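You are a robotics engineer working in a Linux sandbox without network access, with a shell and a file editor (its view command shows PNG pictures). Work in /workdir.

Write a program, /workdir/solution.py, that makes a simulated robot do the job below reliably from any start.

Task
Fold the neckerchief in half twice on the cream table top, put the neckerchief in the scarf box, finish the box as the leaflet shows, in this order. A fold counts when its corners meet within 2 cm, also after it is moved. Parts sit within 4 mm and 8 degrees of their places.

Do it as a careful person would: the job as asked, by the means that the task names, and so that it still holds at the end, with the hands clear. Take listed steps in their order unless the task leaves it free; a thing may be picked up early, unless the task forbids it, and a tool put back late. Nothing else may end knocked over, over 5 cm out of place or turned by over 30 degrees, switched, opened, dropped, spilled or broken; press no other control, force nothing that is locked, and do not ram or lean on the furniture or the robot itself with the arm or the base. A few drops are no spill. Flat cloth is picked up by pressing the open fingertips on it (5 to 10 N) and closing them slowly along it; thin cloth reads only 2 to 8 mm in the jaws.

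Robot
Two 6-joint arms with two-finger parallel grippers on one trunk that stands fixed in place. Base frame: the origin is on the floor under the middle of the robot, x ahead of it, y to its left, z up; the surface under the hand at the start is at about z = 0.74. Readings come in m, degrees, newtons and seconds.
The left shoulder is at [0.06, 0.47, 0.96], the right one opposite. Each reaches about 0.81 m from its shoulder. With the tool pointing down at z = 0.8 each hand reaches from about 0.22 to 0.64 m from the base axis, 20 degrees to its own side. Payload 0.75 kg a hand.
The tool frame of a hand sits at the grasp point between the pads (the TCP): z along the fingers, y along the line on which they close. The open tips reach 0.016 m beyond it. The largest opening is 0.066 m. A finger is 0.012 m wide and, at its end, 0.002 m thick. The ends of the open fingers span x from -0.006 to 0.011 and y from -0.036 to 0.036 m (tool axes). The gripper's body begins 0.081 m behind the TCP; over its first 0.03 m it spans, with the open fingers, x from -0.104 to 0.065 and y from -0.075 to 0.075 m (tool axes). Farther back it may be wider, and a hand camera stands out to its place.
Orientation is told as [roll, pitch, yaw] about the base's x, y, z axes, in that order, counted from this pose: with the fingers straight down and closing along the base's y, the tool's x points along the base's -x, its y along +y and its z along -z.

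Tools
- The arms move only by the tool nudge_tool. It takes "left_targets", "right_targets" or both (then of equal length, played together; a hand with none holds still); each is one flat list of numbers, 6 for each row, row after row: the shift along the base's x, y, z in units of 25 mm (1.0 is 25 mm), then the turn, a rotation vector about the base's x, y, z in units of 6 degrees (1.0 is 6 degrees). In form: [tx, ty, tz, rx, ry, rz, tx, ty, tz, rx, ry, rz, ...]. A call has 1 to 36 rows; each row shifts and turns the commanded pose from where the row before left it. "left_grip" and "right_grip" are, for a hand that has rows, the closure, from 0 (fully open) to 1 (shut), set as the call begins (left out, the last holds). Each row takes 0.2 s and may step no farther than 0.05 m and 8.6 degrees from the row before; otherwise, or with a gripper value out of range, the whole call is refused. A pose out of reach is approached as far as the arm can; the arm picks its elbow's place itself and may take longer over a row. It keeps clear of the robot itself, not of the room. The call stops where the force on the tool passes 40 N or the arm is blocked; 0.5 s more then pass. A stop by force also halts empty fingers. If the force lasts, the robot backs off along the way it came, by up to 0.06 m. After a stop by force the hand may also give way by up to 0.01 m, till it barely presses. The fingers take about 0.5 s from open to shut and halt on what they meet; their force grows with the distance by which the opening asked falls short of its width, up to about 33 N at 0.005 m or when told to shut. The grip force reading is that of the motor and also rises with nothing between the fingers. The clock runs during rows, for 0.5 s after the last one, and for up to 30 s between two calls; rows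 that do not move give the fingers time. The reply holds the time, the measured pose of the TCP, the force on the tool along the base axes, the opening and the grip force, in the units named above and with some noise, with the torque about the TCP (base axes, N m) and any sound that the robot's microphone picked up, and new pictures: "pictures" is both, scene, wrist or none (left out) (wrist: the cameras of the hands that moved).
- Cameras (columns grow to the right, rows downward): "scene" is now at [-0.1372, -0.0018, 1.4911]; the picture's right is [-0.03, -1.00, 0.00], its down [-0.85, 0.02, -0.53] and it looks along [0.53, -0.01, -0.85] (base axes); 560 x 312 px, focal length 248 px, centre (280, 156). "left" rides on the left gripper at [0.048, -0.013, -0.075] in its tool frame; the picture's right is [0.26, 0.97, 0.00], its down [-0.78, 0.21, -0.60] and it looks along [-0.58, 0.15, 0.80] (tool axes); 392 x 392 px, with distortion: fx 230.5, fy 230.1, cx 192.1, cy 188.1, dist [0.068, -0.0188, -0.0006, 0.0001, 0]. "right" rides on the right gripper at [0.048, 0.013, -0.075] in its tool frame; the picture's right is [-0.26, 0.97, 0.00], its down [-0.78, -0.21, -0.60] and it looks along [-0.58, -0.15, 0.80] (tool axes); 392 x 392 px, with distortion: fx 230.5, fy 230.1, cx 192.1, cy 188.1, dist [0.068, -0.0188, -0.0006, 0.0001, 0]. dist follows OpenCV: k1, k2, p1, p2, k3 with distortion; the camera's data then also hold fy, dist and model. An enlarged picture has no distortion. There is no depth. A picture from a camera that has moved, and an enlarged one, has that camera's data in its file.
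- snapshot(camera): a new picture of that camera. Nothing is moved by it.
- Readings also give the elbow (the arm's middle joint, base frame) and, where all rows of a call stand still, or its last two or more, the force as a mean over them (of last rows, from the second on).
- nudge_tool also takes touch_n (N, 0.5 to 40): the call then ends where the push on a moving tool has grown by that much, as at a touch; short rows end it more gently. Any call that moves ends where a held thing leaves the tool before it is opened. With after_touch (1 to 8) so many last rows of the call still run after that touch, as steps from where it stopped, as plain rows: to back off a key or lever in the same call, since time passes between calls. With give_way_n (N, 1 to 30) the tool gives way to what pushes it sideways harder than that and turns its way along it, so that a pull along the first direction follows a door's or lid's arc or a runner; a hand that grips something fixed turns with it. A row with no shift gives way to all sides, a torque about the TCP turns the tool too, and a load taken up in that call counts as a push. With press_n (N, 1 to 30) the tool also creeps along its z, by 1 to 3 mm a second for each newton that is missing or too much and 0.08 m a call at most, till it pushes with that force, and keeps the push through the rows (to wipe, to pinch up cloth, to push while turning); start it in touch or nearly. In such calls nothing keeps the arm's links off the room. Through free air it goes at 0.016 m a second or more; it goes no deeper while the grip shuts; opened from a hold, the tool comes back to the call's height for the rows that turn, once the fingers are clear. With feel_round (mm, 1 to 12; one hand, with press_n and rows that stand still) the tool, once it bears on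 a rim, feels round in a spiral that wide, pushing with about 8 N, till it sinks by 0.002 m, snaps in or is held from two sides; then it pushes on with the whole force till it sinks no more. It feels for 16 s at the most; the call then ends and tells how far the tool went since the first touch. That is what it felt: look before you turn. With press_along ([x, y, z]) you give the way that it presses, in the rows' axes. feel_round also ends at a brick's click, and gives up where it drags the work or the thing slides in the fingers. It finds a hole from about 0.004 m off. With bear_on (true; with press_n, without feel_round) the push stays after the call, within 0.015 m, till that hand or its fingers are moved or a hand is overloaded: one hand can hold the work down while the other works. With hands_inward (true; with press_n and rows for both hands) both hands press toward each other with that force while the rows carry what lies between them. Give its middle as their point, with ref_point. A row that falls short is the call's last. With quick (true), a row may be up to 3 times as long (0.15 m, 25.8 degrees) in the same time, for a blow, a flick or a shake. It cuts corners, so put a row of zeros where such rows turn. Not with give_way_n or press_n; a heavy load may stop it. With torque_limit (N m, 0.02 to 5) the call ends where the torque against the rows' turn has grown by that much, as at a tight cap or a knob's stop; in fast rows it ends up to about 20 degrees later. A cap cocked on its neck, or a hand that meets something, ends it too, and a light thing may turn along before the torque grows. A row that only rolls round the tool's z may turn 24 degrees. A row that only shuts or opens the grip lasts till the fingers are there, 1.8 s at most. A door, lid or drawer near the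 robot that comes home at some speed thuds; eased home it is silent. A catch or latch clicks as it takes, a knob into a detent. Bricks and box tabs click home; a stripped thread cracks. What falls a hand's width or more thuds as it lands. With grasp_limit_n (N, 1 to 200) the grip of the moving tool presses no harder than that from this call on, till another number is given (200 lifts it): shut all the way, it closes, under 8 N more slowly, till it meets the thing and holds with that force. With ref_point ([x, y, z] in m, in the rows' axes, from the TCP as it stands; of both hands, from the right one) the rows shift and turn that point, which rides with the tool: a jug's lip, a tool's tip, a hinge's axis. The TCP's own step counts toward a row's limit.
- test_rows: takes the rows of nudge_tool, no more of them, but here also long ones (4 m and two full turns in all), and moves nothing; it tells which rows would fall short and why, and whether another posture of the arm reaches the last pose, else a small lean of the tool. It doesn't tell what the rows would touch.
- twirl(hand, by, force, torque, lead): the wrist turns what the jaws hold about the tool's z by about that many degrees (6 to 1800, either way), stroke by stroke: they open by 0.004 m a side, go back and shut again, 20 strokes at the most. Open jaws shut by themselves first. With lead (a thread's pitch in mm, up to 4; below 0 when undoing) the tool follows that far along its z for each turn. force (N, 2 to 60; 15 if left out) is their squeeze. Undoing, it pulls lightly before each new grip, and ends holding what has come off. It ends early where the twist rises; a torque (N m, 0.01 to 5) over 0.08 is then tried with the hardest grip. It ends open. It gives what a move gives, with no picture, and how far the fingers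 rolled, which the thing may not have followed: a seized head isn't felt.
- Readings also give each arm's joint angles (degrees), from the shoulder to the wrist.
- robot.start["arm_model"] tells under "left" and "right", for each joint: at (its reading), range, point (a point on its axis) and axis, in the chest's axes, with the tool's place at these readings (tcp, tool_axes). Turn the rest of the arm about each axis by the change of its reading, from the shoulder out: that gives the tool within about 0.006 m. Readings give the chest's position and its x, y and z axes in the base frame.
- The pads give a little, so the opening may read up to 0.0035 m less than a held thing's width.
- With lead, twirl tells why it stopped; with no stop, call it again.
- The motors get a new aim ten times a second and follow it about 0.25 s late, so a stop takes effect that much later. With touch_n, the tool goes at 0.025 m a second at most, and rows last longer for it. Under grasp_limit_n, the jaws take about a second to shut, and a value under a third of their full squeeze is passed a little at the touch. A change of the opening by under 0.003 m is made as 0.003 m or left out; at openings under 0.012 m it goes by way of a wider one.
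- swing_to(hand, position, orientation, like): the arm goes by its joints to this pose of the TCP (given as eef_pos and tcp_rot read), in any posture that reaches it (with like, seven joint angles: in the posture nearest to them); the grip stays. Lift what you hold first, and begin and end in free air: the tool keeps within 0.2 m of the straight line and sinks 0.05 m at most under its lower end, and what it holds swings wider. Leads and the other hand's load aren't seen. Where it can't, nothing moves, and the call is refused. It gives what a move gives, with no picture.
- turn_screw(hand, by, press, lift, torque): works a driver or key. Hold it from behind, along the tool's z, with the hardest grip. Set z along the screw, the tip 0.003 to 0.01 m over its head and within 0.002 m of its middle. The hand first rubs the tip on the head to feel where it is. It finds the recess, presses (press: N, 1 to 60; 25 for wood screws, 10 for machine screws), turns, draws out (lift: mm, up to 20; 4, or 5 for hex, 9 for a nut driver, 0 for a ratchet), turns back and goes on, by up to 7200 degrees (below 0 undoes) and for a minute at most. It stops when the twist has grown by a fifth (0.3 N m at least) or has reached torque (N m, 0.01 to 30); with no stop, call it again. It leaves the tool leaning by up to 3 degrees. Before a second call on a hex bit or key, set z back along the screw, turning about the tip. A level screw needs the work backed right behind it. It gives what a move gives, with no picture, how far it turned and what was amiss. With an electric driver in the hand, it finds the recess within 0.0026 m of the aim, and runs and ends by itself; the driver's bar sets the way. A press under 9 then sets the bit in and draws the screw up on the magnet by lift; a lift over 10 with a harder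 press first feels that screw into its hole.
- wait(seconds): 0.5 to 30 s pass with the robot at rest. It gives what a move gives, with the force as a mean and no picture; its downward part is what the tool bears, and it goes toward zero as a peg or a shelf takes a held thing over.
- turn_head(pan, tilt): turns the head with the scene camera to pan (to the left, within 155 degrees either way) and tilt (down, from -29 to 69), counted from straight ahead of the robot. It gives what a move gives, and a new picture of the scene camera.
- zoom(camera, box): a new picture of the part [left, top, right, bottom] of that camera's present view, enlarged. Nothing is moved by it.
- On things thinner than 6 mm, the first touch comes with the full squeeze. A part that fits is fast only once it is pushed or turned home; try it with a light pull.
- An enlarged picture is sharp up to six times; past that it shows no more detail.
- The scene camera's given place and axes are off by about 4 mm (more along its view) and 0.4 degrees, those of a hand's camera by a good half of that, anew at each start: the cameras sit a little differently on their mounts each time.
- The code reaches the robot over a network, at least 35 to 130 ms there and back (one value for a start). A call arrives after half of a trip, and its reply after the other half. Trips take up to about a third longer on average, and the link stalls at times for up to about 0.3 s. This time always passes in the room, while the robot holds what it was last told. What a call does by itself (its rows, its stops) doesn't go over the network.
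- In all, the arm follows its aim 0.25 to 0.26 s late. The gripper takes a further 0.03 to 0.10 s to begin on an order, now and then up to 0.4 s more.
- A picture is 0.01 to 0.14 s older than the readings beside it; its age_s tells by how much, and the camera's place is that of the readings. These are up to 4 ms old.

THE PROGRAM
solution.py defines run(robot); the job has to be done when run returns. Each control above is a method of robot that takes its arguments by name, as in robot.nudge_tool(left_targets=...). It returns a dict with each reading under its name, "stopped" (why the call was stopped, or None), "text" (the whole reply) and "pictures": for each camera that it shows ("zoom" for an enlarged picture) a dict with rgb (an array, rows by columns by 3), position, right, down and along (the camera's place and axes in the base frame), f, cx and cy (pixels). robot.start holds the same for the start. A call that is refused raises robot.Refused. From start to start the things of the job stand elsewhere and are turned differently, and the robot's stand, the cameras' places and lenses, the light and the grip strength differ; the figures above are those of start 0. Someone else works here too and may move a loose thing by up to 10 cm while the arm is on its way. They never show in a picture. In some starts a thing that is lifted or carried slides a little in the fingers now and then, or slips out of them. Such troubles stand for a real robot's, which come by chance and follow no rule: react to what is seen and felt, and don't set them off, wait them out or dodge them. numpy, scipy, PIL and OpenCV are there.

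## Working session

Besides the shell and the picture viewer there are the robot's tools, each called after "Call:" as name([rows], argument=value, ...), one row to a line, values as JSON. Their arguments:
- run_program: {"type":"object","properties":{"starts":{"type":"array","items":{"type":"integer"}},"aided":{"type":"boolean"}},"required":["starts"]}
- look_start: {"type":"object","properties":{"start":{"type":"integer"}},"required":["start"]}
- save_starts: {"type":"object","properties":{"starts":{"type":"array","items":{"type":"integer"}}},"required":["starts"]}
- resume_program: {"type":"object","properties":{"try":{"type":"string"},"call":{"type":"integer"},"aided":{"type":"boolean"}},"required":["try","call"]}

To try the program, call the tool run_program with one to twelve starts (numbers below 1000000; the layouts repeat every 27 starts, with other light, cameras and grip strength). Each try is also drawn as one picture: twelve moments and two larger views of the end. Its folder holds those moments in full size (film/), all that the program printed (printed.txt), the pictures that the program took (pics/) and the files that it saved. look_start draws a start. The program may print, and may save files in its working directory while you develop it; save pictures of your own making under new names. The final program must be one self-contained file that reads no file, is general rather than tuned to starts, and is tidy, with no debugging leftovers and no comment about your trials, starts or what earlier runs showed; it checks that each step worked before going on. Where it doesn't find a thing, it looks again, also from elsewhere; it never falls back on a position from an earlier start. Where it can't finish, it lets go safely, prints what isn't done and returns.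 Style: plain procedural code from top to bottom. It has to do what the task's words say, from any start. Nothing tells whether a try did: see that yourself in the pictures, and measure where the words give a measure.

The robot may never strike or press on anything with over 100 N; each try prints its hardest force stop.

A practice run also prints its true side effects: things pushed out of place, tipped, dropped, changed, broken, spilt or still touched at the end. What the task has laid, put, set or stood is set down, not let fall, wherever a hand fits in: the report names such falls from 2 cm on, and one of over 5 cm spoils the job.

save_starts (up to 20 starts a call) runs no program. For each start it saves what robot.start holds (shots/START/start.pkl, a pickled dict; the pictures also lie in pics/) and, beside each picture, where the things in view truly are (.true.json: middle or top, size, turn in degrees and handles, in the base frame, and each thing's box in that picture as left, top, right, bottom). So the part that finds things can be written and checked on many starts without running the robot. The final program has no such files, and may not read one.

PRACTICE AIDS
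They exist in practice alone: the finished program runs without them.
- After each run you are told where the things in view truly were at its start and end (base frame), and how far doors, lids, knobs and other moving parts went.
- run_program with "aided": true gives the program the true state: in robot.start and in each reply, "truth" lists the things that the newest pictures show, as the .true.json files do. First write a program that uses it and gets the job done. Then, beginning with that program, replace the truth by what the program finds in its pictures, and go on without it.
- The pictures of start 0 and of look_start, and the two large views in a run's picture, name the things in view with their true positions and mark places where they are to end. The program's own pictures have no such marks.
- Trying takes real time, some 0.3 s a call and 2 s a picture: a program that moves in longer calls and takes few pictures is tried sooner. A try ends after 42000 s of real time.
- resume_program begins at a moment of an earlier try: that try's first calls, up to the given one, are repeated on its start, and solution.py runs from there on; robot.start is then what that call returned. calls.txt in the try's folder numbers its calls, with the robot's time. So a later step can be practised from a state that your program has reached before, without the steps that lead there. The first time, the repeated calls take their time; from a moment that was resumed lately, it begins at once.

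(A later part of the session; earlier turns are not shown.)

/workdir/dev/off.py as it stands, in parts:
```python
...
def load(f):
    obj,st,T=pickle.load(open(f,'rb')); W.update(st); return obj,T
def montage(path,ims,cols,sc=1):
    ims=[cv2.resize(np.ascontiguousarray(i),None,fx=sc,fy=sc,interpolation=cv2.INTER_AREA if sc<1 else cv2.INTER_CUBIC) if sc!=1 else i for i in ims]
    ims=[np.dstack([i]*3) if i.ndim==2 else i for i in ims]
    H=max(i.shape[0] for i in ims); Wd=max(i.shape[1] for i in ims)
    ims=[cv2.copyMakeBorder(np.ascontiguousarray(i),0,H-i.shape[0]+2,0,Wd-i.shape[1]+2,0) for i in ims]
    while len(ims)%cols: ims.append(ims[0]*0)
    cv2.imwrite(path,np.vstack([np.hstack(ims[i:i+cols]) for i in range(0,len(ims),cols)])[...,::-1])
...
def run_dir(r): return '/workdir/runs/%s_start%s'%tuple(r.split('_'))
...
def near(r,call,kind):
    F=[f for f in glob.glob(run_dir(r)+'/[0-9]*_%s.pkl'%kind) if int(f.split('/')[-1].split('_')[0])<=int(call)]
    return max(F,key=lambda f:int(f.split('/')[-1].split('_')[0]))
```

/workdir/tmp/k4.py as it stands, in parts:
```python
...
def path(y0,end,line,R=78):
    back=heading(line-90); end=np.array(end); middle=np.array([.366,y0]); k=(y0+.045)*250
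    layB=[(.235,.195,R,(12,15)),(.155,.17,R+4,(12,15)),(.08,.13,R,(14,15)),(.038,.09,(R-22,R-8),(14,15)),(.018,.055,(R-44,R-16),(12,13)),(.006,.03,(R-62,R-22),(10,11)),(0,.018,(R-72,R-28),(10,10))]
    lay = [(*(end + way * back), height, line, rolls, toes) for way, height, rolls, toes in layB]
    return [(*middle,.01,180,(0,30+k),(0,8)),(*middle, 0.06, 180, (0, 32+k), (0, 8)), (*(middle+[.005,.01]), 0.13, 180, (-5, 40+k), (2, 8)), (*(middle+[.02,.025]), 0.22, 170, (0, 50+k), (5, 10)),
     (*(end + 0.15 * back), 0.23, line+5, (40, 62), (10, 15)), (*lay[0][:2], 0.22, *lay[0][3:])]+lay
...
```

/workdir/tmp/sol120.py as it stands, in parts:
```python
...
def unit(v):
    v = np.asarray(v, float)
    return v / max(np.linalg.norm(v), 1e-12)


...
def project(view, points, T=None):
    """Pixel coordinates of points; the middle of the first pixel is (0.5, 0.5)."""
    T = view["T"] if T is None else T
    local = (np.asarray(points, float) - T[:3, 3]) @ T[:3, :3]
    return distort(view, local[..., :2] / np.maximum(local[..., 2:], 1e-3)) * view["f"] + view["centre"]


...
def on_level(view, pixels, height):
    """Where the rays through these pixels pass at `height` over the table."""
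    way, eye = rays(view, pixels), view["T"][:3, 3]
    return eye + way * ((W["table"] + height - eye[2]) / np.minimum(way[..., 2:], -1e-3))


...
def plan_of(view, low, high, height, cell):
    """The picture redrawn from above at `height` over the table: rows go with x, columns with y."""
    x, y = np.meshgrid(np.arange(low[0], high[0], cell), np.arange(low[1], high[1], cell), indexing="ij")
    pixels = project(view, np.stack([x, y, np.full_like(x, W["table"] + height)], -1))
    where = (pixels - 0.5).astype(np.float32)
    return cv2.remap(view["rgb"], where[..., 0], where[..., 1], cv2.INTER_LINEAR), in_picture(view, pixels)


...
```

Call:
run_program(starts=[40,47,49,54,55,57,59,61,63,65,66,68], aided=true)

```text
start 40: the program ran to its end; ended at 1446 s after 738 calls; force stops 0; side effects: none; picture: runs/122_start40/film.png
truly, at the start (base frame, m): neckerchief middle [0.429, -0.045, 0.761], its own corners [[0.396, 0.051, 0.743], [0.371, -0.072, 0.741], [0.394, -0.217, 0.741], [0.496, 0.019, 0.741]], 25% lying open; cream table top top [0.56, 0.0, 0.74], turned -90.0 degrees; scarf box top [0.36, -0.385, 0.744], turned -90.0 degrees; scarf box lid middle [0.471, 0.403, 0.766], turned -98.0 degrees; scent bottle middle [0.361, 0.185, 0.756], turned 154.0 degrees; cedar block middle [0.394, 0.126, 0.755], turned -3.0 degrees; ring case middle [0.579, 0.2, 0.755], turned -97.0 degrees; guest soap middle [0.64, -0.4, 0.754], turned 27.0 degrees; lip balm middle [0.649, -0.265, 0.754], turned 75.0 degrees; scarf box middle [0.39, -0.385, 0.76], turned -90.0 degrees
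truly, at the end (base frame, m): neckerchief middle [0.432, 0.0, 0.742], its own corners [[0.241, -0.158, 0.741], [0.248, 0.17, 0.741], [0.622, 0.194, 0.741], [0.612, -0.194, 0.741]], 93% lying open; cream table top top [0.56, 0.0, 0.74], turned -90.0 degrees; scarf box top [0.36, -0.385, 0.744], turned -90.0 degrees; scarf box lid middle [0.471, 0.403, 0.766], turned -98.0 degrees; guest soap middle [0.579, -0.56, 0.754], turned 0.0 degrees; lip balm middle [0.6, -0.479, 0.754], turned 91.0 degrees; scarf box middle [0.39, -0.385, 0.76], turned -90.0 degrees

start 47: the program ran to its end; ended at 1511 s after 792 calls; force stops 0; side effects: none; picture: runs/122_start47/film.png
truly, at the start (base frame, m): neckerchief middle [0.428, 0.032, 0.76], its own corners [[0.415, 0.115, 0.743], [0.373, 0.008, 0.741], [0.386, -0.129, 0.741], [0.496, 0.055, 0.741]], 27% lying open; cream table top top [0.56, 0.1, 0.74], turned -90.0 degrees; scarf box top [0.359, -0.285, 0.744], turned -90.0 degrees; scarf box lid middle [0.421, 0.566, 0.766], turned -165.0 degrees; scent bottle middle [0.587, 0.306, 0.756], turned 173.0 degrees; cedar block middle [0.67, 0.2, 0.755], turned 121.0 degrees; ring case middle [0.598, 0.201, 0.755], turned 86.0 degrees; guest soap middle [0.607, -0.321, 0.754], turned 163.0 degrees; lip balm middle [0.608, -0.086, 0.754], turned 79.0 degrees; scarf box middle [0.39, -0.285, 0.76], turned -90.0 degrees
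truly, at the end (base frame, m): neckerchief middle [0.421, 0.066, 0.742], its own corners [[0.243, 0.269, 0.743], [0.215, -0.095, 0.741], [0.595, -0.136, 0.741], [0.595, 0.227, 0.741]], 95% lying open; cream table top top [0.56, 0.1, 0.74], turned -90.0 degrees; scarf box lid middle [0.421, 0.566, 0.766], turned -165.0 degrees; scent bottle middle [0.619, 0.403, 0.756], turned -179.0 degrees; guest soap middle [0.58, -0.463, 0.754], turned 180.0 degrees

start 49: the program ran to its end; ended at 1409 s after 615 calls; force stops 0; side effects: none; picture: runs/122_start49/film.png
truly, at the start (base frame, m): neckerchief middle [0.452, -0.043, 0.756], its own corners [[0.425, 0.042, 0.741], [0.391, -0.075, 0.741], [0.434, -0.214, 0.741], [0.528, 0.0, 0.741]], 26% lying open; cream table top top [0.56, 0.0, 0.74], turned -90.0 degrees; scarf box top [0.359, -0.385, 0.744], turned -90.0 degrees; scarf box lid middle [0.41, 0.323, 0.766], turned -3.0 degrees; scent bottle middle [0.718, 0.55, 0.756], turned -113.0 degrees; cedar block middle [0.582, 0.174, 0.755], turned -123.0 degrees; ring case middle [0.59, 0.348, 0.755], turned -114.0 degrees; guest soap middle [0.625, -0.237, 0.754], turned 62.0 degrees; lip balm middle [0.631, -0.02, 0.754], turned -118.0 degrees; scarf box middle [0.39, -0.385, 0.76], turned -90.0 degrees
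truly, at the end (base frame, m): neckerchief middle [0.415, -0.041, 0.745], its own corners [[0.24, -0.239, 0.741], [0.224, 0.14, 0.741], [0.507, 0.158, 0.742], [0.617, -0.195, 0.751]], 86% lying open; cream table top top [0.56, 0.0, 0.74], turned -90.0 degrees; scarf box top [0.359, -0.385, 0.744], turned -90.0 degrees; scarf box lid middle [0.41, 0.323, 0.766], turned -3.0 degrees; ring case middle [0.59, 0.348, 0.755], turned -114.0 degrees; lip balm middle [0.677, 0.018, 0.754], turned -118.0 degrees; scarf box middle [0.39, -0.385, 0.76], turned -90.0 degrees

start 54: the program ran to its end; ended at 1380 s after 695 calls; force stops 0; side effects: none; picture: runs/122_start54/film.png
truly, at the start (base frame, m): neckerchief middle [0.467, 0.0, 0.759], its own corners [[0.483, 0.082, 0.741], [0.401, -0.006, 0.741], [0.448, -0.144, 0.741], [0.556, -0.004, 0.741]], 22% lying open; cream table top top [0.56, 0.0, 0.74], turned -90.0 degrees; scarf box top [0.359, -0.385, 0.744], turned -90.0 degrees; scarf box lid middle [0.422, 0.461, 0.766], turned -96.0 degrees; scent bottle middle [0.715, 0.154, 0.756], turned -11.0 degrees; cedar block middle [0.626, 0.424, 0.755], turned 90.0 degrees; ring case middle [0.594, 0.254, 0.755], turned 81.0 degrees; guest soap middle [0.575, -0.12, 0.754], turned 78.0 degrees; lip balm middle [0.613, -0.399, 0.754], turned -33.0 degrees; scarf box middle [0.39, -0.385, 0.76], turned -90.0 degrees
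truly, at the end (base frame, m): neckerchief middle [0.448, 0.003, 0.742], its own corners [[0.642, -0.188, 0.745], [0.626, 0.18, 0.75], [0.251, 0.198, 0.745], [0.277, -0.149, 0.74]], 95% lying open; cream table top top [0.56, 0.0, 0.74], turned -90.0 degrees; scarf box top [0.359, -0.385, 0.744], turned -90.0 degrees; scarf box lid middle [0.422, 0.461, 0.766], turned -96.0 degrees; ring case middle [0.624, 0.34, 0.755], turned 91.0 degrees; scarf box middle [0.39, -0.385, 0.76], turned -90.0 degrees

start 55: the program ran to its end; ended at 1454 s after 760 calls; force stops 0; side effects: none; picture: runs/122_start55/film.png
truly, at the start (base frame, m): neckerchief middle [0.411, -0.02, 0.761], its own corners [[0.378, 0.086, 0.741], [0.364, -0.036, 0.741], [0.48, -0.151, 0.741], [0.441, 0.03, 0.741]], 25% lying open; cream table top top [0.56, 0.0, 0.74], turned -90.0 degrees; scarf box top [0.359, -0.385, 0.744], turned -90.0 degrees; scarf box lid middle [0.38, 0.41, 0.766], turned -95.0 degrees; scent bottle middle [0.721, 0.333, 0.756], turned -116.0 degrees; cedar block middle [0.661, 0.289, 0.755], turned 177.0 degrees; ring case middle [0.594, 0.123, 0.755], turned 52.0 degrees; guest soap middle [0.64, -0.383, 0.754], turned 91.0 degrees; lip balm middle [0.58, -0.354, 0.754], turned -31.0 degrees; scarf box middle [0.39, -0.385, 0.76], turned -90.0 degrees
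truly, at the end (base frame, m): neckerchief middle [0.427, -0.001, 0.742], its own corners [[0.622, -0.197, 0.745], [0.261, -0.167, 0.752], [0.225, 0.181, 0.741], [0.6, 0.177, 0.741]], 95% lying open; cream table top top [0.56, 0.0, 0.74], turned -90.0 degrees; scarf box top [0.352, -0.387, 0.744], turned -90.0 degrees; scarf box lid middle [0.38, 0.41, 0.766], turned -95.0 degrees; cedar block middle [0.661, 0.289, 0.755], turned 177.0 degrees; guest soap middle [0.64, -0.383, 0.754], turned 91.0 degrees; scarf box middle [0.383, -0.386, 0.76], turned -90.0 degrees

start 57: the program ran to its end; ended at 1424 s after 744 calls; force stops 0; side effects: none; picture: runs/122_start57/film.png
truly, at the start (base frame, m): neckerchief middle [0.424, -0.053, 0.758], its own corners [[0.427, 0.051, 0.741], [0.36, -0.06, 0.741], [0.418, -0.197, 0.741], [0.545, -0.014, 0.743]], 24% lying open; cream table top top [0.56, 0.0, 0.74], turned -90.0 degrees; scarf box top [0.36, -0.385, 0.744], turned -90.0 degrees; scarf box lid middle [0.39, 0.458, 0.766], turned -3.0 degrees; scent bottle middle [0.446, 0.209, 0.756], turned -179.0 degrees; cedar block middle [0.601, 0.135, 0.755], turned 47.0 degrees; ring case middle [0.545, 0.248, 0.755], turned -84.0 degrees; guest soap middle [0.658, -0.319, 0.754], turned 150.0 degrees; lip balm middle [0.594, -0.331, 0.754], turned -82.0 degrees; scarf box middle [0.39, -0.385, 0.76], turned -90.0 degrees; leaflet middle [0.805, -0.263, 0.873], turned -87.0 degrees
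truly, at the end (base frame, m): neckerchief middle [0.391, -0.002, 0.747], its own corners [[0.631, 0.12, 0.741], [0.258, 0.182, 0.741], [0.228, -0.144, 0.741], [0.417, -0.157, 0.749]], 72% lying open; cream table top top [0.56, 0.0, 0.74], turned -90.0 degrees; scarf box lid middle [0.39, 0.458, 0.766], turned -3.0 degrees; scent bottle middle [0.584, 0.358, 0.756], turned 179.0 degrees; cedar block middle [0.583, 0.518, 0.755], turned 90.0 degrees; ring case middle [0.583, 0.437, 0.755], turned -90.0 degrees; guest soap middle [0.658, -0.319, 0.754], turned 150.0 degrees; scarf box middle [0.39, -0.385, 0.76], turned -90.0 degrees

start 59: the program ran to its end; ended at 1553 s after 787 calls; force stops 0; side effects: none; picture: runs/122_start59/film.png
truly, at the start (base frame, m): neckerchief middle [0.438, -0.102, 0.76], its own corners [[0.411, -0.018, 0.741], [0.373, -0.146, 0.741], [0.442, -0.26, 0.741], [0.513, -0.087, 0.741]], 26% lying open; cream table top top [0.56, -0.05, 0.74], turned -90.0 degrees; scarf box top [0.36, -0.435, 0.744], turned -90.0 degrees; scarf box lid middle [0.39, 0.309, 0.766], turned -169.0 degrees; scent bottle middle [0.645, 0.379, 0.756], turned -21.0 degrees; cedar block middle [0.584, 0.284, 0.755], turned -15.0 degrees; ring case middle [0.597, 0.055, 0.755], turned 47.0 degrees; guest soap middle [0.585, -0.314, 0.754], turned -162.0 degrees; lip balm middle [0.631, -0.141, 0.754], turned -35.0 degrees; scarf box middle [0.39, -0.435, 0.76], turned -90.0 degrees; leaflet middle [0.803, -0.461, 0.873], turned -86.0 degrees
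truly, at the end (base frame, m): neckerchief middle [0.421, -0.096, 0.742], its own corners [[0.6, 0.11, 0.741], [0.237, 0.069, 0.74], [0.24, -0.297, 0.741], [0.607, -0.261, 0.741]], 97% lying open; cream table top top [0.56, -0.05, 0.74], turned -90.0 degrees; scarf box top [0.36, -0.435, 0.744], turned -90.0 degrees; scarf box lid middle [0.39, 0.309, 0.766], turned -169.0 degrees; cedar block middle [0.584, 0.284, 0.755], turned -15.0 degrees; guest soap middle [0.557, -0.632, 0.754], turned 179.0 degrees; lip balm middle [0.617, -0.533, 0.754], turned -90.0 degrees; scarf box middle [0.39, -0.435, 0.76], turned -90.0 degrees

start 61: the program ran to its end; ended at 1408 s after 742 calls; force stops 0; side effects: none; picture: runs/122_start61/film.png
truly, at the start (base frame, m): neckerchief middle [0.444, -0.026, 0.758], its own corners [[0.457, 0.071, 0.741], [0.377, -0.013, 0.741], [0.404, -0.171, 0.741], [0.536, -0.028, 0.741]], 26% lying open; cream table top top [0.56, 0.0, 0.74], turned -90.0 degrees; scarf box top [0.359, -0.385, 0.744], turned -90.0 degrees; scarf box lid middle [0.383, 0.35, 0.766], turned -87.0 degrees; scent bottle middle [0.638, 0.102, 0.756], turned -154.0 degrees; cedar block middle [0.718, 0.218, 0.755], turned -161.0 degrees; ring case middle [0.487, 0.581, 0.755], turned 26.0 degrees; guest soap middle [0.547, -0.199, 0.754], turned -62.0 degrees; lip balm middle [0.581, -0.369, 0.754], turned -113.0 degrees; scarf box middle [0.39, -0.385, 0.76], turned -90.0 degrees
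truly, at the end (base frame, m): neckerchief middle [0.432, -0.02, 0.743], its own corners [[0.243, 0.181, 0.741], [0.604, 0.152, 0.741], [0.611, -0.222, 0.742], [0.243, -0.17, 0.741]], 92% lying open; cream table top top [0.56, 0.0, 0.74], turned -90.0 degrees; scarf box top [0.359, -0.385, 0.744], turned -90.0 degrees; scarf box lid middle [0.383, 0.35, 0.766], turned -87.0 degrees; scent bottle middle [0.606, 0.358, 0.756], turned -135.0 degrees; guest soap middle [0.575, -0.563, 0.754], turned -90.0 degrees; scarf box middle [0.39, -0.385, 0.76], turned -90.0 degrees

start 63: the program ran to its end; ended at 1382 s after 752 calls; force stops 0; side effects: none; picture: runs/122_start63/film.png
truly, at the start (base frame, m): neckerchief middle [0.41, -0.052, 0.761], its own corners [[0.377, 0.064, 0.744], [0.362, -0.053, 0.741], [0.407, -0.228, 0.741], [0.482, 0.009, 0.741]], 21% lying open; cream table top top [0.56, 0.0, 0.74], turned -90.0 degrees; scarf box top [0.359, -0.385, 0.744], turned -90.0 degrees; scarf box lid middle [0.426, 0.376, 0.766], turned -91.0 degrees; scent bottle middle [0.396, 0.182, 0.756], turned -121.0 degrees; cedar block middle [0.531, 0.143, 0.755], turned 158.0 degrees; ring case middle [0.719, 0.305, 0.755], turned -101.0 degrees; guest soap middle [0.624, -0.306, 0.754], turned -35.0 degrees; lip balm middle [0.663, -0.075, 0.754], turned 88.0 degrees; scarf box middle [0.39, -0.385, 0.76], turned -90.0 degrees
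truly, at the end (base frame, m): neckerchief middle [0.344, -0.049, 0.742], its own corners [[0.445, 0.149, 0.746], [0.435, -0.245, 0.745], [0.423, -0.249, 0.75], [0.428, 0.139, 0.743]], 51% lying open; cream table top top [0.56, 0.0, 0.74], turned -90.0 degrees; scarf box lid middle [0.426, 0.376, 0.766], turned -91.0 degrees; guest soap middle [0.576, -0.563, 0.754], turned -90.0 degrees; lip balm middle [0.496, -0.582, 0.754], turned 41.0 degrees; scarf box middle [0.39, -0.385, 0.76], turned -90.0 degrees

start 65: the program ran to its end; ended at 1567 s after 762 calls; force stops 0; side effects: none; picture: runs/122_start65/film.png
truly, at the start (base frame, m): neckerchief middle [0.412, 0.025, 0.759], its own corners [[0.374, 0.126, 0.741], [0.35, 0.002, 0.741], [0.414, -0.165, 0.741], [0.485, 0.098, 0.741]], 26% lying open; cream table top top [0.56, 0.05, 0.74], turned -90.0 degrees; scarf box top [0.36, -0.335, 0.744], turned -90.0 degrees; scarf box lid middle [0.396, 0.453, 0.766], turned -86.0 degrees; scent bottle middle [0.715, 0.382, 0.756], turned 58.0 degrees; cedar block middle [0.429, 0.279, 0.755], turned -78.0 degrees; ring case middle [0.605, 0.258, 0.755], turned 100.0 degrees; guest soap middle [0.628, -0.355, 0.754], turned 44.0 degrees; lip balm middle [0.583, -0.207, 0.754], turned 65.0 degrees; scarf box middle [0.39, -0.335, 0.76], turned -90.0 degrees
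truly, at the end (base frame, m): neckerchief middle [0.444, 0.021, 0.742], its own corners [[0.255, -0.173, 0.747], [0.613, -0.151, 0.741], [0.634, 0.22, 0.741], [0.256, 0.203, 0.748]], 96% lying open; cream table top top [0.56, 0.05, 0.74], turned -90.0 degrees; scarf box lid middle [0.396, 0.453, 0.766], turned -86.0 degrees; scent bottle middle [0.715, 0.382, 0.756], turned 58.0 degrees; ring case middle [0.622, 0.408, 0.755], turned 90.0 degrees

start 66: the program ran to its end; ended at 1366 s after 758 calls; force stops 0; side effects: none; picture: runs/122_start66/film.png
truly, at the start (base frame, m): neckerchief middle [0.494, -0.068, 0.762], its own corners [[0.47, 0.03, 0.742], [0.432, -0.086, 0.741], [0.422, -0.221, 0.741], [0.537, -0.039, 0.741]], 23% lying open; cream table top top [0.61, -0.05, 0.74], turned -90.0 degrees; scarf box top [0.409, -0.435, 0.744], turned -90.0 degrees; scarf box lid middle [0.461, 0.411, 0.766], turned -162.0 degrees; scent bottle middle [0.549, 0.053, 0.756], turned -162.0 degrees; cedar block middle [0.516, 0.11, 0.755], turned -18.0 degrees; ring case middle [0.425, 0.102, 0.755], turned -90.0 degrees; guest soap middle [0.678, -0.178, 0.754], turned 171.0 degrees; lip balm middle [0.64, -0.537, 0.754], turned -77.0 degrees; scarf box middle [0.44, -0.435, 0.76], turned -90.0 degrees
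truly, at the end (base frame, m): neckerchief middle [0.433, -0.008, 0.743], its own corners [[0.635, -0.182, 0.755], [0.261, -0.203, 0.746], [0.282, 0.165, 0.748], [0.595, 0.199, 0.741]], 89% lying open; cream table top top [0.61, -0.05, 0.74], turned -90.0 degrees; scarf box top [0.409, -0.435, 0.744], turned -90.0 degrees; scarf box lid middle [0.461, 0.411, 0.766], turned -162.0 degrees; guest soap middle [0.558, -0.631, 0.754], turned 135.0 degrees; scarf box middle [0.44, -0.435, 0.76], turned -90.0 degrees

start 68: the program ran to its end; ended at 1426 s after 685 calls; force stops 0; side effects: none; picture: runs/122_start68/film.png
truly, at the start (base frame, m): neckerchief middle [0.395, -0.085, 0.758], its own corners [[0.372, 0.005, 0.743], [0.338, -0.106, 0.741], [0.372, -0.265, 0.741], [0.462, -0.054, 0.741]], 25% lying open; cream table top top [0.56, -0.05, 0.74], turned -90.0 degrees; scarf box top [0.359, -0.435, 0.744], turned -90.0 degrees; scarf box lid middle [0.38, 0.372, 0.766], turned -89.0 degrees; scent bottle middle [0.592, 0.208, 0.756], turned 27.0 degrees; cedar block middle [0.526, 0.183, 0.755], turned 175.0 degrees; ring case middle [0.586, 0.044, 0.755], turned -75.0 degrees; guest soap middle [0.608, -0.286, 0.754], turned -113.0 degrees; lip balm middle [0.609, -0.157, 0.754], turned -136.0 degrees; scarf box middle [0.39, -0.435, 0.76], turned -90.0 degrees
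truly, at the end (base frame, m): neckerchief middle [0.437, 0.008, 0.744], its own corners [[0.251, -0.187, 0.741], [0.619, -0.161, 0.745], [0.599, 0.213, 0.742], [0.249, 0.147, 0.751]], 85% lying open; cream table top top [0.56, -0.05, 0.74], turned -90.0 degrees; scarf box top [0.359, -0.435, 0.744], turned -90.0 degrees; scarf box lid middle [0.38, 0.372, 0.766], turned -89.0 degrees; cedar block middle [0.603, 0.408, 0.755], turned -180.0 degrees; ring case middle [0.601, 0.329, 0.755], turned 0.0 degrees; guest soap middle [0.605, -0.534, 0.754], turned -90.0 degrees; lip balm middle [0.559, -0.633, 0.754], turned 179.0 degrees; scarf box middle [0.39, -0.435, 0.76], turned -90.0 degrees
```

```bash
cd /workdir && python3 tmp/us.py 122
```

```text
122_start40 n1/3 
   273 #164 FROM_HEAP rC w21 ~ lC w21 PC ~ lC w23 t300 <r K+1 D+1 x0> L n4/49 
   399 #227 FIRST_FOLD w21/21 laidA[9/20] n2/21 S[9/20/398] ONCE[16,5,16,0] 
   444 #256 FROM_HEAP rC w21 ~ lb w21 PC ~ lC !!short w23 t300 <r K+1 D+1 x0> L n3/45 
   574 #319 BY_EDGE w23/21 t298 n4/49 
   633 #348 FIRST_FOLD w21/19 laidA[12/23] n2/20 S[13/24/397] ONCE[5,-1,11,0] ONCE[3,4,3,0] LOW[0,12,3] LOW[9,8,2] 
   706 #385 FROM_HEAP lC w21 ~ rb w19 PC ~ rC w23 t300 <l K+1 D+1 x0> L n3/48 TUCKED 
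   830 #448 FROM_HEAP lC w21 ~ rC w23 PC ~ rC w27 ~ rC w21 PC ~ rC w23 t319 <l K+1 D+1 x0> L n2/24 
   1046 #547 FROM_HEAP rC w21 ~ lC w21 PC ~ lC w21 t300 <r K+1 D+1 x0> L n4/43 TUCKED 
   1180 #612 FROM_HEAP rC w21 ~ lb w21 PC ~ lC w21 t301 <r K+1 D+1 x0> L n3/45 TUCKED 
   1310 #675 FROM_HEAP lC w21 ~ rC w21 PC ~ rC w23 t299 <l K+1 D+1 x0> L n4/49
122_start47 n1/1 
   273 #155 FROM_HEAP rC w132 n1/2 
   304 #175 FROM_HEAP rC w24 ~ lb w0 ~ lb w33 PC ~ lC w20 t269 t258 <r K-1 D+1 x0> L n2/25 
   472 #256 FROM_HEAP lC w22 ~ rC w22 PC ~ lC w22 t293 <r K+1 D+1 x0> L n4/45 
   592 #315 BY_EDGE w24/22 t296 L n4/49 
   642 #345 FIRST_FOLD w22/22 laidA[12/23] n2/21 S[12/24/397] ONCE[4,2,7,0] ONCE[7,-4,10,0] LOW[16,11,2] 
   706 #383 FROM_HEAP rC cl0.95 w119 n2/21 S[12/18/394] ONCE[1,0,7,0] ONCE[6,-4,9,0] LOW[12,10,2] 
   747 #407 FROM_HEAP lC w22 ~ rC w22 PC ~ lC w22 t299 <r K+1 D+1 x0> L n3/48 
   861 #467 FIRST_FOLD w20/22 laidA[12/20] n2/21 S[13/20/396] ONCE[2,4,11,0] ONCE[10,-2,14,0] LOW[13,14,2] 
   925 #498 FROM_HEAP rC w22 ~ lC w22 PC ~ lC w22 t298 <r K+1 D+1 x0> L n4/49 TUCKED 
   1042 #560 FROM_HEAP lC w22 ~ rC w18 PC ~ lC w24 t335 <r K+1 D+1 x0> L n4/49 TUCKED 
   1168 #631 FROM_HEAP lC w22 ~ rb w22 PC ~ rC w22 t335 <l K+1 D+1 x1> L n3/48 TUCKED 
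   1298 #694 FROM_HEAP lC w22 ~ rb w22 PC ~ rC w26 ~ rb w22 PC ~ rC w22 t325 <l K+1 D+1 x1> L n3/48 TUCKED
122_start49 n1/0 
   162 #93 FROM_HEAP rC w20 ~ lb w20 PC ~ lC w24 t335 <r K+1 D+1 x0> L n2/38 TUCKED 
   330 #167 FROM_HEAP rC w24 ~ lC w22 PC ~ rC w29 ~ rb w29 PC ~ rC w41 ~ rb w20 PC ~ rC w22 t298 <l K+1 D+1 x0> L n4/49 TUCKED 
   649 #304 FROM_HEAP rC w22 ~ lC w22 PC ~ rC w44 ~ rb w19 PC ~ rC w22 t296 t300 <l K-1 D+1 x0> L n3/24 
   900 #416 FROM_HEAP rC w20 ~ lb w95 ~ lC w24 PC ~ lC w22 t336 <r K+1 D+1 x0> L n4/49 
   1112 #507 FIRST_FOLD w22/20 laidA[13/40] n2/20 S[12/40/394] ONCE[13,6,10,0] ONCE[6,-1,11,0] LOW[13,10,2] 
   1245 #546 FROM_HEAP rC cl1.33 w20 ~ lC w24 PC ~ rC w24 t299 <l K+1 D+1 x0> L n4/37 TUCKED
122_start54 n0/0 
   231 #137 FROM_HEAP rb w31 ~ lC w20 PC ~ rC w20 t300 <l K+1 D+1 x0> L n3/46 TUCKED 
   354 #197 FROM_HEAP rC w20 ~ lC w24 PC ~ lC w24 t299 <r K+1 D+1 x0> L n2/40 TUCKED 
   479 #258 FROM_HEAP lC w20 ~ rC w20 PC ~ rC w27 ~ rb w20 PC ~ rC w20 t297 <l K+1 D+1 x0> L n2/44 TUCKED TUCKED 
   689 #357 FROM_HEAP lC w20 ~ rb w20 PC ~ rC !!short w20 t286 <l K+1 D+1 x0> L n3/36 
   814 #417 BY_EDGE w20/24 t299 n3/42 TUCKED 
   871 #449 FROM_HEAP lC w20 ~ rC w20 PC ~ rC w24 t297 <l K+1 D+1 x0> L n1/15 
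   998 #510 FROM_HEAP rC w20 ~ lb w20 PC ~ lC !!short w20 t298 <r K+1 D+1 x0> L n4/48 
   1121 #571 FIRST_FOLD w20/20 laidA[14/21] n2/21 S[15/20/394] ONCE[10,2,12,0] ONCE[12,-2,14,0] LOW[8,10,2] LOW[11,20,-4] 
   1197 #606 FROM_HEAP lC w24 ~ rb w20 PC ~ rC w24 t301 <l K+1 D+1 x0> L n3/41 
   1313 #666 BY_EDGE w24/24 t302 n4/46
122_start55 n0/0 
   132 #87 FROM_HEAP rb w23 ~ lb w27 PC ~ rC w23 PC ~ lC w23 t299 <r K+1 D+1 x0> L n2/24 
   299 #166 FROM_HEAP lC w17 ~ rb w21 PC ~ rC w21 t319 t295 <l K-1 D+1 x0> L n3/44 TUCKED 
   441 #250 FROM_HEAP lC w23 ~ rb w23 PC ~ rC !!short w23 t300 <l K+1 D+1 x0> L n4/49 
   570 #318 FIRST_FOLD w23/23 laidA[14/15] n2/21 S[15/15/399] ONCE[8,-2,14,0] ONCE[3,4,5,0] LOW[10,14,1] 
   638 #358 FROM_HEAP rC w23 ~ lC w23 PC ~ lC w23 t299 <r K+1 D+1 x0> L n1/42 TUCKED 
   754 #418 FROM_HEAP lC w21 ~ rb w23 PC ~ rC w23 t294 <l K+1 D+1 x0> L n1/37 TUCKED 
   880 #477 FROM_HEAP rC w23 ~ lb w23 PC ~ lC w19 t312 <r K+1 D+1 x0> L n2/37 TUCKED 
   1007 #540 FROM_HEAP rC w23 ~ lC w21 PC ~ lC w23 t299 <r K+1 D+1 x0> L n4/47 TUCKED 
   1132 #602 FROM_HEAP lC w23 ~ rC w23 PC ~ rC w23 t299 <l K+1 D+1 x0> L n4/48 
   1260 #662 FIRST_FOLD w23/23 laidA[14/38] n2/21 S[14/37/389] ONCE[8,2,3,0] ONCE[4,-4,3,0] LOW[7,15,2] LOW[31,8,-2] 
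   1328 #699 FROM_HEAP lC w23 ~ rC w21 PC ~ rC w23 t300 <l K+1 D+1 x0> L n3/47 TUCKED
122_start57 n0/0 
   224 #140 FROM_HEAP rb w22 ~ lb w22 PC ~ rC w22 PC ~ ~ ~ lC w22 PC ~ lC !!short ~ lb w19 PC ~ lC w22 t332 t340 <r K-1 D+1 x0> L n3/22 
   534 #282 FROM_HEAP lC w22 ~ rb w22 PC ~ rC w22 t297 <l K+1 D+1 x0> L n4/49 
   658 #345 FIRST_FOLD w19/22 laidA[11/16] n2/21 S[10/15/398] ONCE[1,-3,8,0] ONCE[7,3,9,0] LOW[5,14,-6] LOW[8,11,1] 
   733 #389 FROM_HEAP lC w22 ~ rC w22 PC ~ ~ ~ lC w22 PC ~ lC !!short w29 ~ lC w19 PC ~ lC !!short w24 t300 <r K+1 D+1 x0> L n4/49 
   999 #522 FIRST_FOLD w22/22 laidA[19/22] n2/21 S[18/21/397] ONCE[11,-1,12,0] ONCE[7,0,12,0] LOW[14,13,-2] 
   1063 #555 FROM_HEAP rC w24 ~ lb w34 PC ~ ~ ~ lb w19 PC ~ lC !!short w22 t300 <r K+1 D+1 x0> L n3/43 TUCKED 
   1256 #650 FROM_HEAP rC w19 ~ lb w19 PC ~ lC w22 t330 t337 <r K-1 D+1 x0> L n2/25
122_start59 n0/0 
   202 #116 FROM_HEAP rb w18 ~ lb w22 PC ~ rC w22 PC ~ ~ ~ lb w22 PC ~ lC w22 t331 t337 <r K-1 D+1 x0> L n3/49 
   468 #234 FIRST_FOLD w22/18 laidA[16/20] n2/21 S[14/21/401] ONCE[6,-2,14,0] ONCE[6,1,7,0] LOW[5,6,0] LOW[1,14,2] 
   541 #271 SECOND_FOLD s2[2,0] p22 p29 laidB[20] n1/8 S[3/4/20] TWICE[13,0,5,18] LOW[2,16,3] 
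   647 #340 FROM_HEAP lC w22 ~ rC w22 PC ~ rC w32 ~ rb w22 PC ~ rC w22 t299 <l K+1 D+1 x0> L n4/49 
   852 #437 FIRST_FOLD w22/22 laidA[10/13] n2/21 S[10/13/396] ONCE[9,0,13,0] ONCE[3,-3,9,0] LOW[2,16,0] LOW[8,14,-4] 
   926 #474 SECOND_FOLD s5[0,4] p22 p94 laidB[14] n1/8 S[2/4/16] TWICE[0,2,3,12] LOW[6,26,-1] 
   1031 #536 FROM_HEAP lC w22 ~ rC w22 PC ~ rC w22 t302 <l K+1 D+1 x0> L n4/49 TUCKED 
   1152 #598 FROM_HEAP rC w22 ~ lb w47 PC ~ lC w22 t332 <r K+1 D+1 x1> L n4/47 TUCKED 
   1289 #677 FROM_HEAP rC w22 ~ lb w22 PC ~ ~ ~ lb !!slip w0 ~ lC w22 PC ~ rC w22 t337 <l K+1 D+1 x0> L n4/49 TUCKED
122_start61 n0/0 
   233 #131 FROM_HEAP rb w22 ~ lb w22 PC ~ rC w18 PC ~ ~ ~ lb w22 PC ~ lC w36 ~ lC w20 PC ~ lC w22 t331 t339 <r K-1 D+1 x0> L n2/22 
   570 #283 FROM_HEAP lC w22 ~ rC w20 PC ~ rC w22 t342 <l K+1 D+1 x0> L n3/45 
   699 #347 BY_EDGE w24/20 t313 n4/49 
   756 #376 FIRST_FOLD w22/20 laidA[13/15] n2/21 S[12/15/392] ONCE[9,-3,10,0] ONCE[5,0,9,0] LOW[6,12,3] LOW[1,10,1] 
   828 #411 SECOND_FOLD s7[2,6] p22 p32 laidB[12] n1/9 S[6/6/12] TWICE[4,-3,-2,0] LOW[-2,10,5] 
   933 #484 GOOD 
   933 #484 FROM_HEAP lC w20 ~ rb w20 PC ~ rC w22 t301 <l K+1 D+1 x0> L n3/41 
   1052 #545 BY_EDGE w22/22 t314 n3/44 
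   1108 #574 FIRST_FOLD w20/22 laidA[10/11] n2/21 S[9/11/393] ONCE[4,1,3,0] ONCE[9,-3,7,0] LOW[5,15,3] LOW[7,8,1] 
   1182 #616 SECOND_FOLD s9[0,9] p22 p18 p18 laidB[16] n1/9 S[5/12/18] TWICE[4,2,-5,3] LOW[8,0,5] 
   1280 #680 FROM_HEAP lC w22 ~ rb w22 PC ~ rC w22 t300 <l K+1 D+1 x0> L n4/46 TUCKED
122_start63 n0/0 
   244 #141 FROM_HEAP rb w20 ~ lC w20 PC ~ rC !!short w20 t300 <l K+1 D+1 x0> L n3/48 
   369 #203 FIRST_FOLD w20/20 laidA[14/17] n2/21 S[14/17/404] ONCE[10,0,14,0] ONCE[7,5,8,0] LOW[12,20,-4] 
   437 #243 FROM_HEAP rC w24 ~ lC w20 PC ~ lC w24 t300 <r K+1 D+1 x0> L n3/48 
   556 #312 FIRST_FOLD w20/20 laidA[11/13] n2/21 S[10/11/394] ONCE[5,0,10,0] ONCE[9,-1,11,0] LOW[2,12,1] LOW[4,8,3] 
   628 #349 SECOND_FOLD s3[1,2] p20 p48 laidB[20] n1/9 S[5/9/20] TWICE[5,0,1,-5] LOW[2,8,2] 
   736 #424 GOOD 
   736 #424 FROM_HEAP lC w20 ~ rb w20 PC ~ rC w20 t301 <l K+1 D+1 x0> L n4/49 
   855 #486 FIRST_FOLD w20/24 laidA[15/20] n2/21 S[15/20/402] ONCE[9,-2,12,0] ONCE[7,0,5,0] LOW[10,10,1] 
   917 #519 FROM_HEAP rC w20 ~ lC w20 PC ~ lC w20 t299 <r K+1 D+1 x0> L n3/48 
   1036 #581 FIRST_FOLD w24/20 laidA[13/15] n2/21 S[13/16/398] ONCE[6,-1,14,0] ONCE[11,-2,12,0] LOW[2,16,1] LOW[10,8,2] 
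   1107 #618 FROM_HEAP lC w20 ~ rb w20 PC ~ ~ ~ rb w27 PC ~ rC w20 t301 <l K+1 D+1 x0> L n4/48 
   1303 #707 FIRST_FOLD w24/20 laidA[13/19] n2/21 S[14/20/399] ONCE[9,-1,8,0] ONCE[11,3,16,0] LOW[6,10,4] LOW[5,12,2]
122_start65 n1/2 
   204 #123 FROM_HEAP rC w22 ~ lb w21 PC ~ lC w22 t300 <r K+1 D+1 x0> L n3/41 
   330 #185 BY_EDGE w22/24 t301 n4/49 
   387 #213 FIRST_FOLD w22/22 laidA[11/15] n2/21 S[10/14/397] ONCE[7,4,9,0] ONCE[0,-3,2,0] LOW[8,12,-2] 
   446 #244 FROM_HEAP rC cl1.22 w22 ~ lC w22 PC ~ rC w27 ~ rb w22 PC ~ rC w25 !!short ~ rb w21 PC ~ rC !!short w22 t300 <l K+1 D+1 x0> L n2/38 TUCKED 
   728 #371 FROM_HEAP rC w22 ~ lb w21 PC ~ lC w22 t300 <r K+1 D+1 x0> L n2/42 TUCKED 
   861 #433 FROM_HEAP lC w22 ~ rb w21 PC ~ rC !!short w21 t298 <l K+1 D+1 x0> L n3/40 TUCKED TUCKED 
   988 #494 FROM_HEAP rC w22 ~ lC w22 PC ~ lC w22 t335 <r K+1 D+1 x0> L n4/44 TUCKED 
   1117 #557 FROM_HEAP rC w22 ~ lC w22 PC ~ lC !!short w22 t277 <r K+1 D+1 x0> L n3/44 
   1246 #616 BY_EDGE w22/22 t300 n4/49 
   1304 #644 FIRST_FOLD w22/22 laidA[9/37] n2/21 S[10/37/394] ONCE[-4,-2,-3,0] ONCE[9,8,12,1] 
   1350 #671 FROM_HEAP lC w32 ~ ~ rC w21 PC ~ ~ ~ lb w22 PC ~ lC w21 t299 <r K+1 D+1 x0> L n3/48 TUCKED
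122_start66 n0/0 
   233 #140 FROM_HEAP rC w19 ~ lb w103 ~ lC w22 PC ~ lC !!short w22 t300 <r K+1 D+1 x0> L n4/49 
   399 #223 FIRST_FOLD w19/24 laidA[8/14] n2/21 S[8/13/396] ONCE[3,-2,9,0] ONCE[3,-4,9,0] LOW[0,8,-2] LOW[1,6,3] 
   480 #274 SECOND_FOLD s3[3,0] p36 p31 laidB[27] n1/9 S[4/12/25] TWICE[6,0,5,18] LOW[0,26,6] 
   577 #341 FROM_HEAP lC w24 ~ rb w22 PC ~ rC w19 t311 <l K+1 D+1 x0> L n2/28 
   697 #404 BY_EDGE w22/22 t300 n4/49 
   753 #435 FIRST_FOLD w19/22 laidA[5/6] n2/21 S[5/6/393] ONCE[-4,-5,-1,0] ONCE[-2,2,1,0] LOW[1,12,-1] LOW[-1,2,6] 
   823 #472 SECOND_FOLD s4[1,2] p22 p137 laidB[15] n1/9 S[1/3/15] TWICE[4,-1,-3,5] LOW[0,11,5] 
   928 #547 GOOD 
   928 #547 FROM_HEAP lC w19 ~ rb w24 PC ~ rC w22 t297 <l K+1 D+1 x0> L n3/36 TUCKED 
   1050 #610 FROM_HEAP lC w19 ~ rb w24 PC ~ rC w31 ~ rb w22 PC ~ ~ ~ rb w26 PC ~ rC w24 t321 t315 <l K-1 D+1 x0> L n3/41
122_start68 n1/2 
   276 #158 FROM_HEAP rC w21 ~ lC w21 PC ~ lC w21 t301 <r K+1 D+1 x0> L n3/48 TUCKED 
   399 #219 FROM_HEAP lC w21 ~ rC w23 PC ~ rC w32 ~ rb w42 PC ~ rC ~ rb w17 PC ~ rC w21 t300 <l K+1 D+1 x0> L n3/46 TUCKED 
   671 #339 FROM_HEAP rC w23 ~ lC w21 PC ~ lC !!short w21 t298 <r K+1 D+1 x0> L n2/47 TUCKED 
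   799 #400 FROM_HEAP lC w23 ~ rb w0 !!short ~ rb w25 PC ~ ~ rC w21 t301 <l K+1 D+1 x0> L n3/42 TUCKED 
   987 #484 FROM_HEAP lC w21 ~ rC w21 PC ~ rC w21 t300 <l K+1 D+1 x0> L n4/49 TUCKED 
   1114 #545 FROM_HEAP lC w21 ~ rb w107 ~ rb w21 PC ~ rC !!short w21 t285 <l K+1 D+1 x0> L n4/48 TUCKED 
   1289 #624 FROM_HEAP lC w21 ~ rb w23 PC ~ rC !!short w23 t284 <l K+1 D+1 x0> L n3/38 TUCKED
```

```bash
cd /workdir; cat tmp/hist.py; cat tmp/cn.py; cat dev/off.py
```

```text
import sys,glob,re,numpy as np
# hold history of each corner against its F1 result
def cs(l): return np.array([float(x) for x in l.split('[')[1].split(']')[0].split()]).reshape(4,3)*1000-[0,0,740]
def face(c): return np.sign(np.cross(c[2]-c[0],c[3]-c[1])[2])
rows=[]
for r in sys.argv[1:]:
  for d in sorted(glob.glob('/workdir/runs/%s_start*'%r),key=lambda d:int(d.split('start')[1])):
    H=['']*4; last=None; pend=None; out=[]
    for l in open(d+'/log.txt'):
        p=l.split()
        if len(p)<4: continue
        if p[2] in('STATE','TRAILED') and p[3]!='MEET':
            last=cs(l)
            if pend is not None and p[2]=='STATE':
                flat,h=pend; pend=None
                far=np.argsort(-flat[:,0])[:2]; far=far[np.argsort(-flat[far,1])]; near=[k for k in np.argsort(-flat[:,1]) if k not in far]
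                for a,b,s in zip(far,near,'LR'):
                    e=last[a]-last[b]; rows.append((h[a].lstrip('.'),round(np.linalg.norm(e)),round(last[a,2]),r+'_'+d.split('start')[1]+s))
        if p[2]=='HOLD' and p[4]=='corner':
            xy=np.array([float(x) for x in l.split('[')[1].split(']')[0].split()])*1000; k=np.linalg.norm(last[:,:2]-xy,axis=1).argmin(); H[k]+='h'
        if p[2]=='STEP' and p[3]=='spread_by_edge':
            for k in np.argsort(last[:,0])[:2]: H[k]+='e'
        if p[2]=='STEP' and p[3]=='spread_from_heap': H=[h+'.' for h in H]
        if p[2]=='STEP' and p[3]=='first_fold': pend=(last,list(H))
G={}
for h,e,z,n in rows: G.setdefault('never' if not h else 'held %d heaps ago'%min(len(h)-len(h.rstrip('.')),2),[]).append((e,z))
for k,v in G.items(): print(k,len(v),'bad %.2f'%np.mean([e>20 or z>10 for e,z in v]),' '.join('%d/%d'%x for x in sorted(v)))
import sys; sys.path.insert(0,'/workdir/dev')
from off import *
# cn.py RUN : T corners in each flat state before F1 and once state after it
def crop(v,p,C,txt,h=.04,cell=.0006):
    m=np.asarray(p[:2]); im=plan_of(v,m-h,m+h,.003,cell)[0][::-1,::-1].copy(); im=np.clip(im.astype(float)*200/np.percentile(im[...,0],90),0,255).astype(np.uint8)
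    for c in C:
        g=on_level(v,project(v,c),.003)
        q=(g[:2]-m+h)/cell; cv2.circle(im,(int(im.shape[1]-1-q[1]),int(im.shape[0]-1-q[0])),1,(0,255,255),-1)
    cv2.putText(im,txt,(2,10),0,.35,(0,0,0),1); return im
ims=[]
for d in sorted(glob.glob('/workdir/runs/%s_start*'%sys.argv[1]),key=lambda d:int(d.split('start')[1])):
    s=d.split('start')[1]
    if sys.argv[2:] and s not in sys.argv[2:]: continue
    S=sorted((int(f.split('/')[-1].split('_')[0]),f) for f in glob.glob(d+'/[0-9]*_state.pkl'))
    for l in open(d+'/log.txt'):
        if 'STEP first_fold' in l:
            n=int(l.split()[1][1:]); k=max(i for i,x in enumerate(S) if x[0]<=n)
            if k+1>=len(S): continue
            v0,T0=load(S[k][1]); v1,T1=load(S[k+1][1]); C0,C1=(np.array(T['neckerchief']['own_corners']) for T in(T0,T1))
            far=np.argsort(-C0[:,0])[:2]; far=far[np.argsort(-C0[far,1])]; near=[k for k in np.argsort(-C0[:,1]) if k not in far]
            for a,b,sg in zip(far,near,(1,-1)):
                ims.append(crop(v0,C0[a]-[.015,.015*sg,0],C0,'%s:%d z%d'%(s,n,C0[a,2]*1000-740)))
                ims.append(crop(v1,C1[b]-[.025,.02*sg,0],C1,'%d z%d'%(dist(C1[a],C1[b])*1000,C1[a,2]*1000-740)))
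montage('/workdir/tmp/a.png',ims,8)
"""offline helper: from off import *"""
import glob,pickle,json,sys
for _p in sorted(glob.glob('/workdir/dev/p[1-7]*.py')): exec(compile(open(_p).read(),_p,'exec'))
np.set_printoptions(precision=3,suppress=True,linewidth=200)
def note(*a): print(*a)
def mark(*a): pass
def dump(*a): pass
def meet(*a): pass
def loadpic(base):
    p=json.load(open(base+'.json')); p['rgb']=cv2.imread(base+'.png')[...,::-1].copy()
    for k in('position','right','down','along'): p[k]=np.array(p[k])
    return p
def start(s):
    d=pickle.load(open(f'/workdir/shots/{s}/start.pkl','rb'))
    W.update(reply=d,table=.74,scene={'mount':np.eye(4)}); load_arms(d)
    v=view_of(d['pictures']['scene'],'scene'); learn_tint(v); W['overview']=v
    T={t['name']:t for t in json.load(open(f'/workdir/shots/{s}/pics/000_scene.true.json'))['things'] if 'centre' in t}
    return v,T
def load(f):
    obj,st,T=pickle.load(open(f,'rb')); W.update(st); return obj,T
def montage(path,ims,cols,sc=1):
    ims=[cv2.resize(np.ascontiguousarray(i),None,fx=sc,fy=sc,interpolation=cv2.INTER_AREA if sc<1 else cv2.INTER_CUBIC) if sc!=1 else i for i in ims]
    ims=[np.dstack([i]*3) if i.ndim==2 else i for i in ims]
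    H=max(i.shape[0] for i in ims); Wd=max(i.shape[1] for i in ims)
    ims=[cv2.copyMakeBorder(np.ascontiguousarray(i),0,H-i.shape[0]+2,0,Wd-i.shape[1]+2,0) for i in ims]
    while len(ims)%cols: ims.append(ims[0]*0)
    cv2.imwrite(path,np.vstack([np.hstack(ims[i:i+cols]) for i in range(0,len(ims),cols)])[...,::-1])
def draw_corners(v,plan,corners,T=None,sc=1.0):
    lo=plan['low']; hi=lo+np.array(plan['ink'].shape)*plan['cell']; c=.0015/sc
    im=plan_of(v,lo,hi,.002,c)[0][::-1,::-1].copy()
    def px(p): q=(np.asarray(p)[:2]-lo)/c; return (int(im.shape[1]-1-q[1]),int(im.shape[0]-1-q[0]))
    for sh,m in corners:
        for k in (1,2): cv2.line(im,px(sh[0]),px(sh[0]+.07*sh[k]),(0,255,0) if m<.5 else (0,160,255),1)
        cv2.putText(im,'%.2f'%m,px(sh[0]),0,.45,(0,0,0),1)
    if T and 'neckerchief' in T:
        for p in T['neckerchief']['own_corners']: cv2.circle(im,px(p),3,(0,255,255),1)
    return im
def draw_nodes(v,plan,sheets,T=None,sc=1.0):
    im=draw_corners(v,plan,[],T,sc); lo=plan['low']; c=.0015/sc
    def px(p): q=(np.asarray(p)[:2]-lo)/c; return (int(im.shape[1]-1-q[1]),int(im.shape[0]-1-q[0]))
    for n,sh in sheets.items():
        p=on_sheet(sh,NODES[list(n)])
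        for k in (1,2): cv2.line(im,px(p-.012*sh[k]),px(p+.012*sh[k]),(0,255,0),1)
    return im
def margins(grips,path,show=True):
    worst={}
    for h in HANDS:
        poses=[bar_poses(grips,*p)[h] for p in path]; q=solve_arm(h,poses[0],None,-30); out=[]
        for A,B in zip(poses,poses[1:]):
            Q=[]
            for t in np.linspace(0,1,7)[1:]:
                q=None if q is None else solve_arm(h,between(A,B,t),q,-60)
                if q is not None: Q.append(np.degrees(q))
            if q is None: out.append((-99,'X')); continue
            Q=np.array(Q); c=clearance(gripper_points(B,0),np.array([PLATE]))
            m=[Q[:,2].min()-20,Q[:,4].min()-8,126-Q[:,4].max(),175-abs(Q[:,5]).max(),175-abs(Q[:,3]).max(),c*1000,70-Q[:,1].max()]
            out.append((round(min(m)),'espRfPh'[int(np.argmin(m))]))
        if show: print(h,' '.join('%d%s'%o for o in out))
        worst[h]=min(out)
    return worst
def run_dir(r): return '/workdir/runs/%s_start%s'%tuple(r.split('_'))
def zoom_at(d,call):
    """the zoom picture taken at (or last before) this call; W must be loaded"""
    z=[int(l.split()[0]) for l in open(d+'/calls.txt') if l.split()[-1]=='zoom']; P=sorted(glob.glob(d+'/pics/*_zoom.png'),key=lambda f:int(f.split('/')[-1].split('_')[0]))
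    k=max(i for i,c in enumerate(z) if c<=call)
    return view_of(loadpic(P[k][:-4]),'scene')
def near(r,call,kind):
    F=[f for f in glob.glob(run_dir(r)+'/[0-9]*_%s.pkl'%kind) if int(f.split('/')[-1].split('_')[0])<=int(call)]
    return max(F,key=lambda f:int(f.split('/')[-1].split('_')[0]))
```

```bash
cd /workdir && cat > tmp/ch.py <<'EOF'
import sys; sys.path.insert(0,'/workdir/dev')
from off import *
# ch.py RUN S... : each mesh corner (rows) through the states (columns), with the holds that led there
def cs(l): return np.array([float(x) for x in l.split('[')[1].split(']')[0].split()]).reshape(4,3)
def crop(v,c,mid,txt,h=.036,cell=.0007):
    m=c[:2]+.012*unit(mid-c[:2]); im=plan_of(v,m-h,m+h,.003,cell)[0][::-1,::-1].copy(); im=np.clip(im.astype(float)*200/np.percentile(im[...,0],90),0,255).astype(np.uint8)
    g=on_level(v,project(v,c),.003); q=(g[:2]-m+h)/cell; cv2.circle(im,(int(im.shape[1]-1-q[1]),int(im.shape[0]-1-q[0])),1,(0,255,255),-1)
    cv2.putText(im,txt,(2,10),0,.35,(0,0,0),1); return im[:102,:102]
rows=[]
for s in sys.argv[2:]:
    d=run_dir(sys.argv[1]+'_'+s); H=['']*4; n=0; R=[[] for _ in range(4)]
    for l in open(d+'/log.txt'):
        p=l.split()
        if len(p)<4: continue
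        if p[2] in('STATE','TRAILED') and p[3]!='MEET':
            last=cs(l)
            if p[2]=='STATE' and float(p[-1])>.4:
                v,T=load(near(sys.argv[1]+'_'+s,p[1][1:],'state'))
                for k in range(4): R[k].append(crop(v,last[k],last.mean(0)[:2],'%d %s z%d %s'%(k,p[1][1:],last[k,2]*1000-740,H[k])))
            if p[2]=='STATE': H=['']*4; n=0
        if p[2]=='HOLD':
            xy=np.array([float(x) for x in l.split('[')[1].split(']')[0].split()]); e=np.linalg.norm(last[:,:2]-xy,axis=1); n+=1
            if e.min()<.06: H[e.argmin()]+=str(n)
    rows+=R
N=max(map(len,rows)); montage('/workdir/tmp/a.png',[im for r in rows for im in r+[r[0]*0]*(N-len(r))],N)
EOF
python3 tmp/ch.py 122 40 47 54
```

```text
(no output)
```

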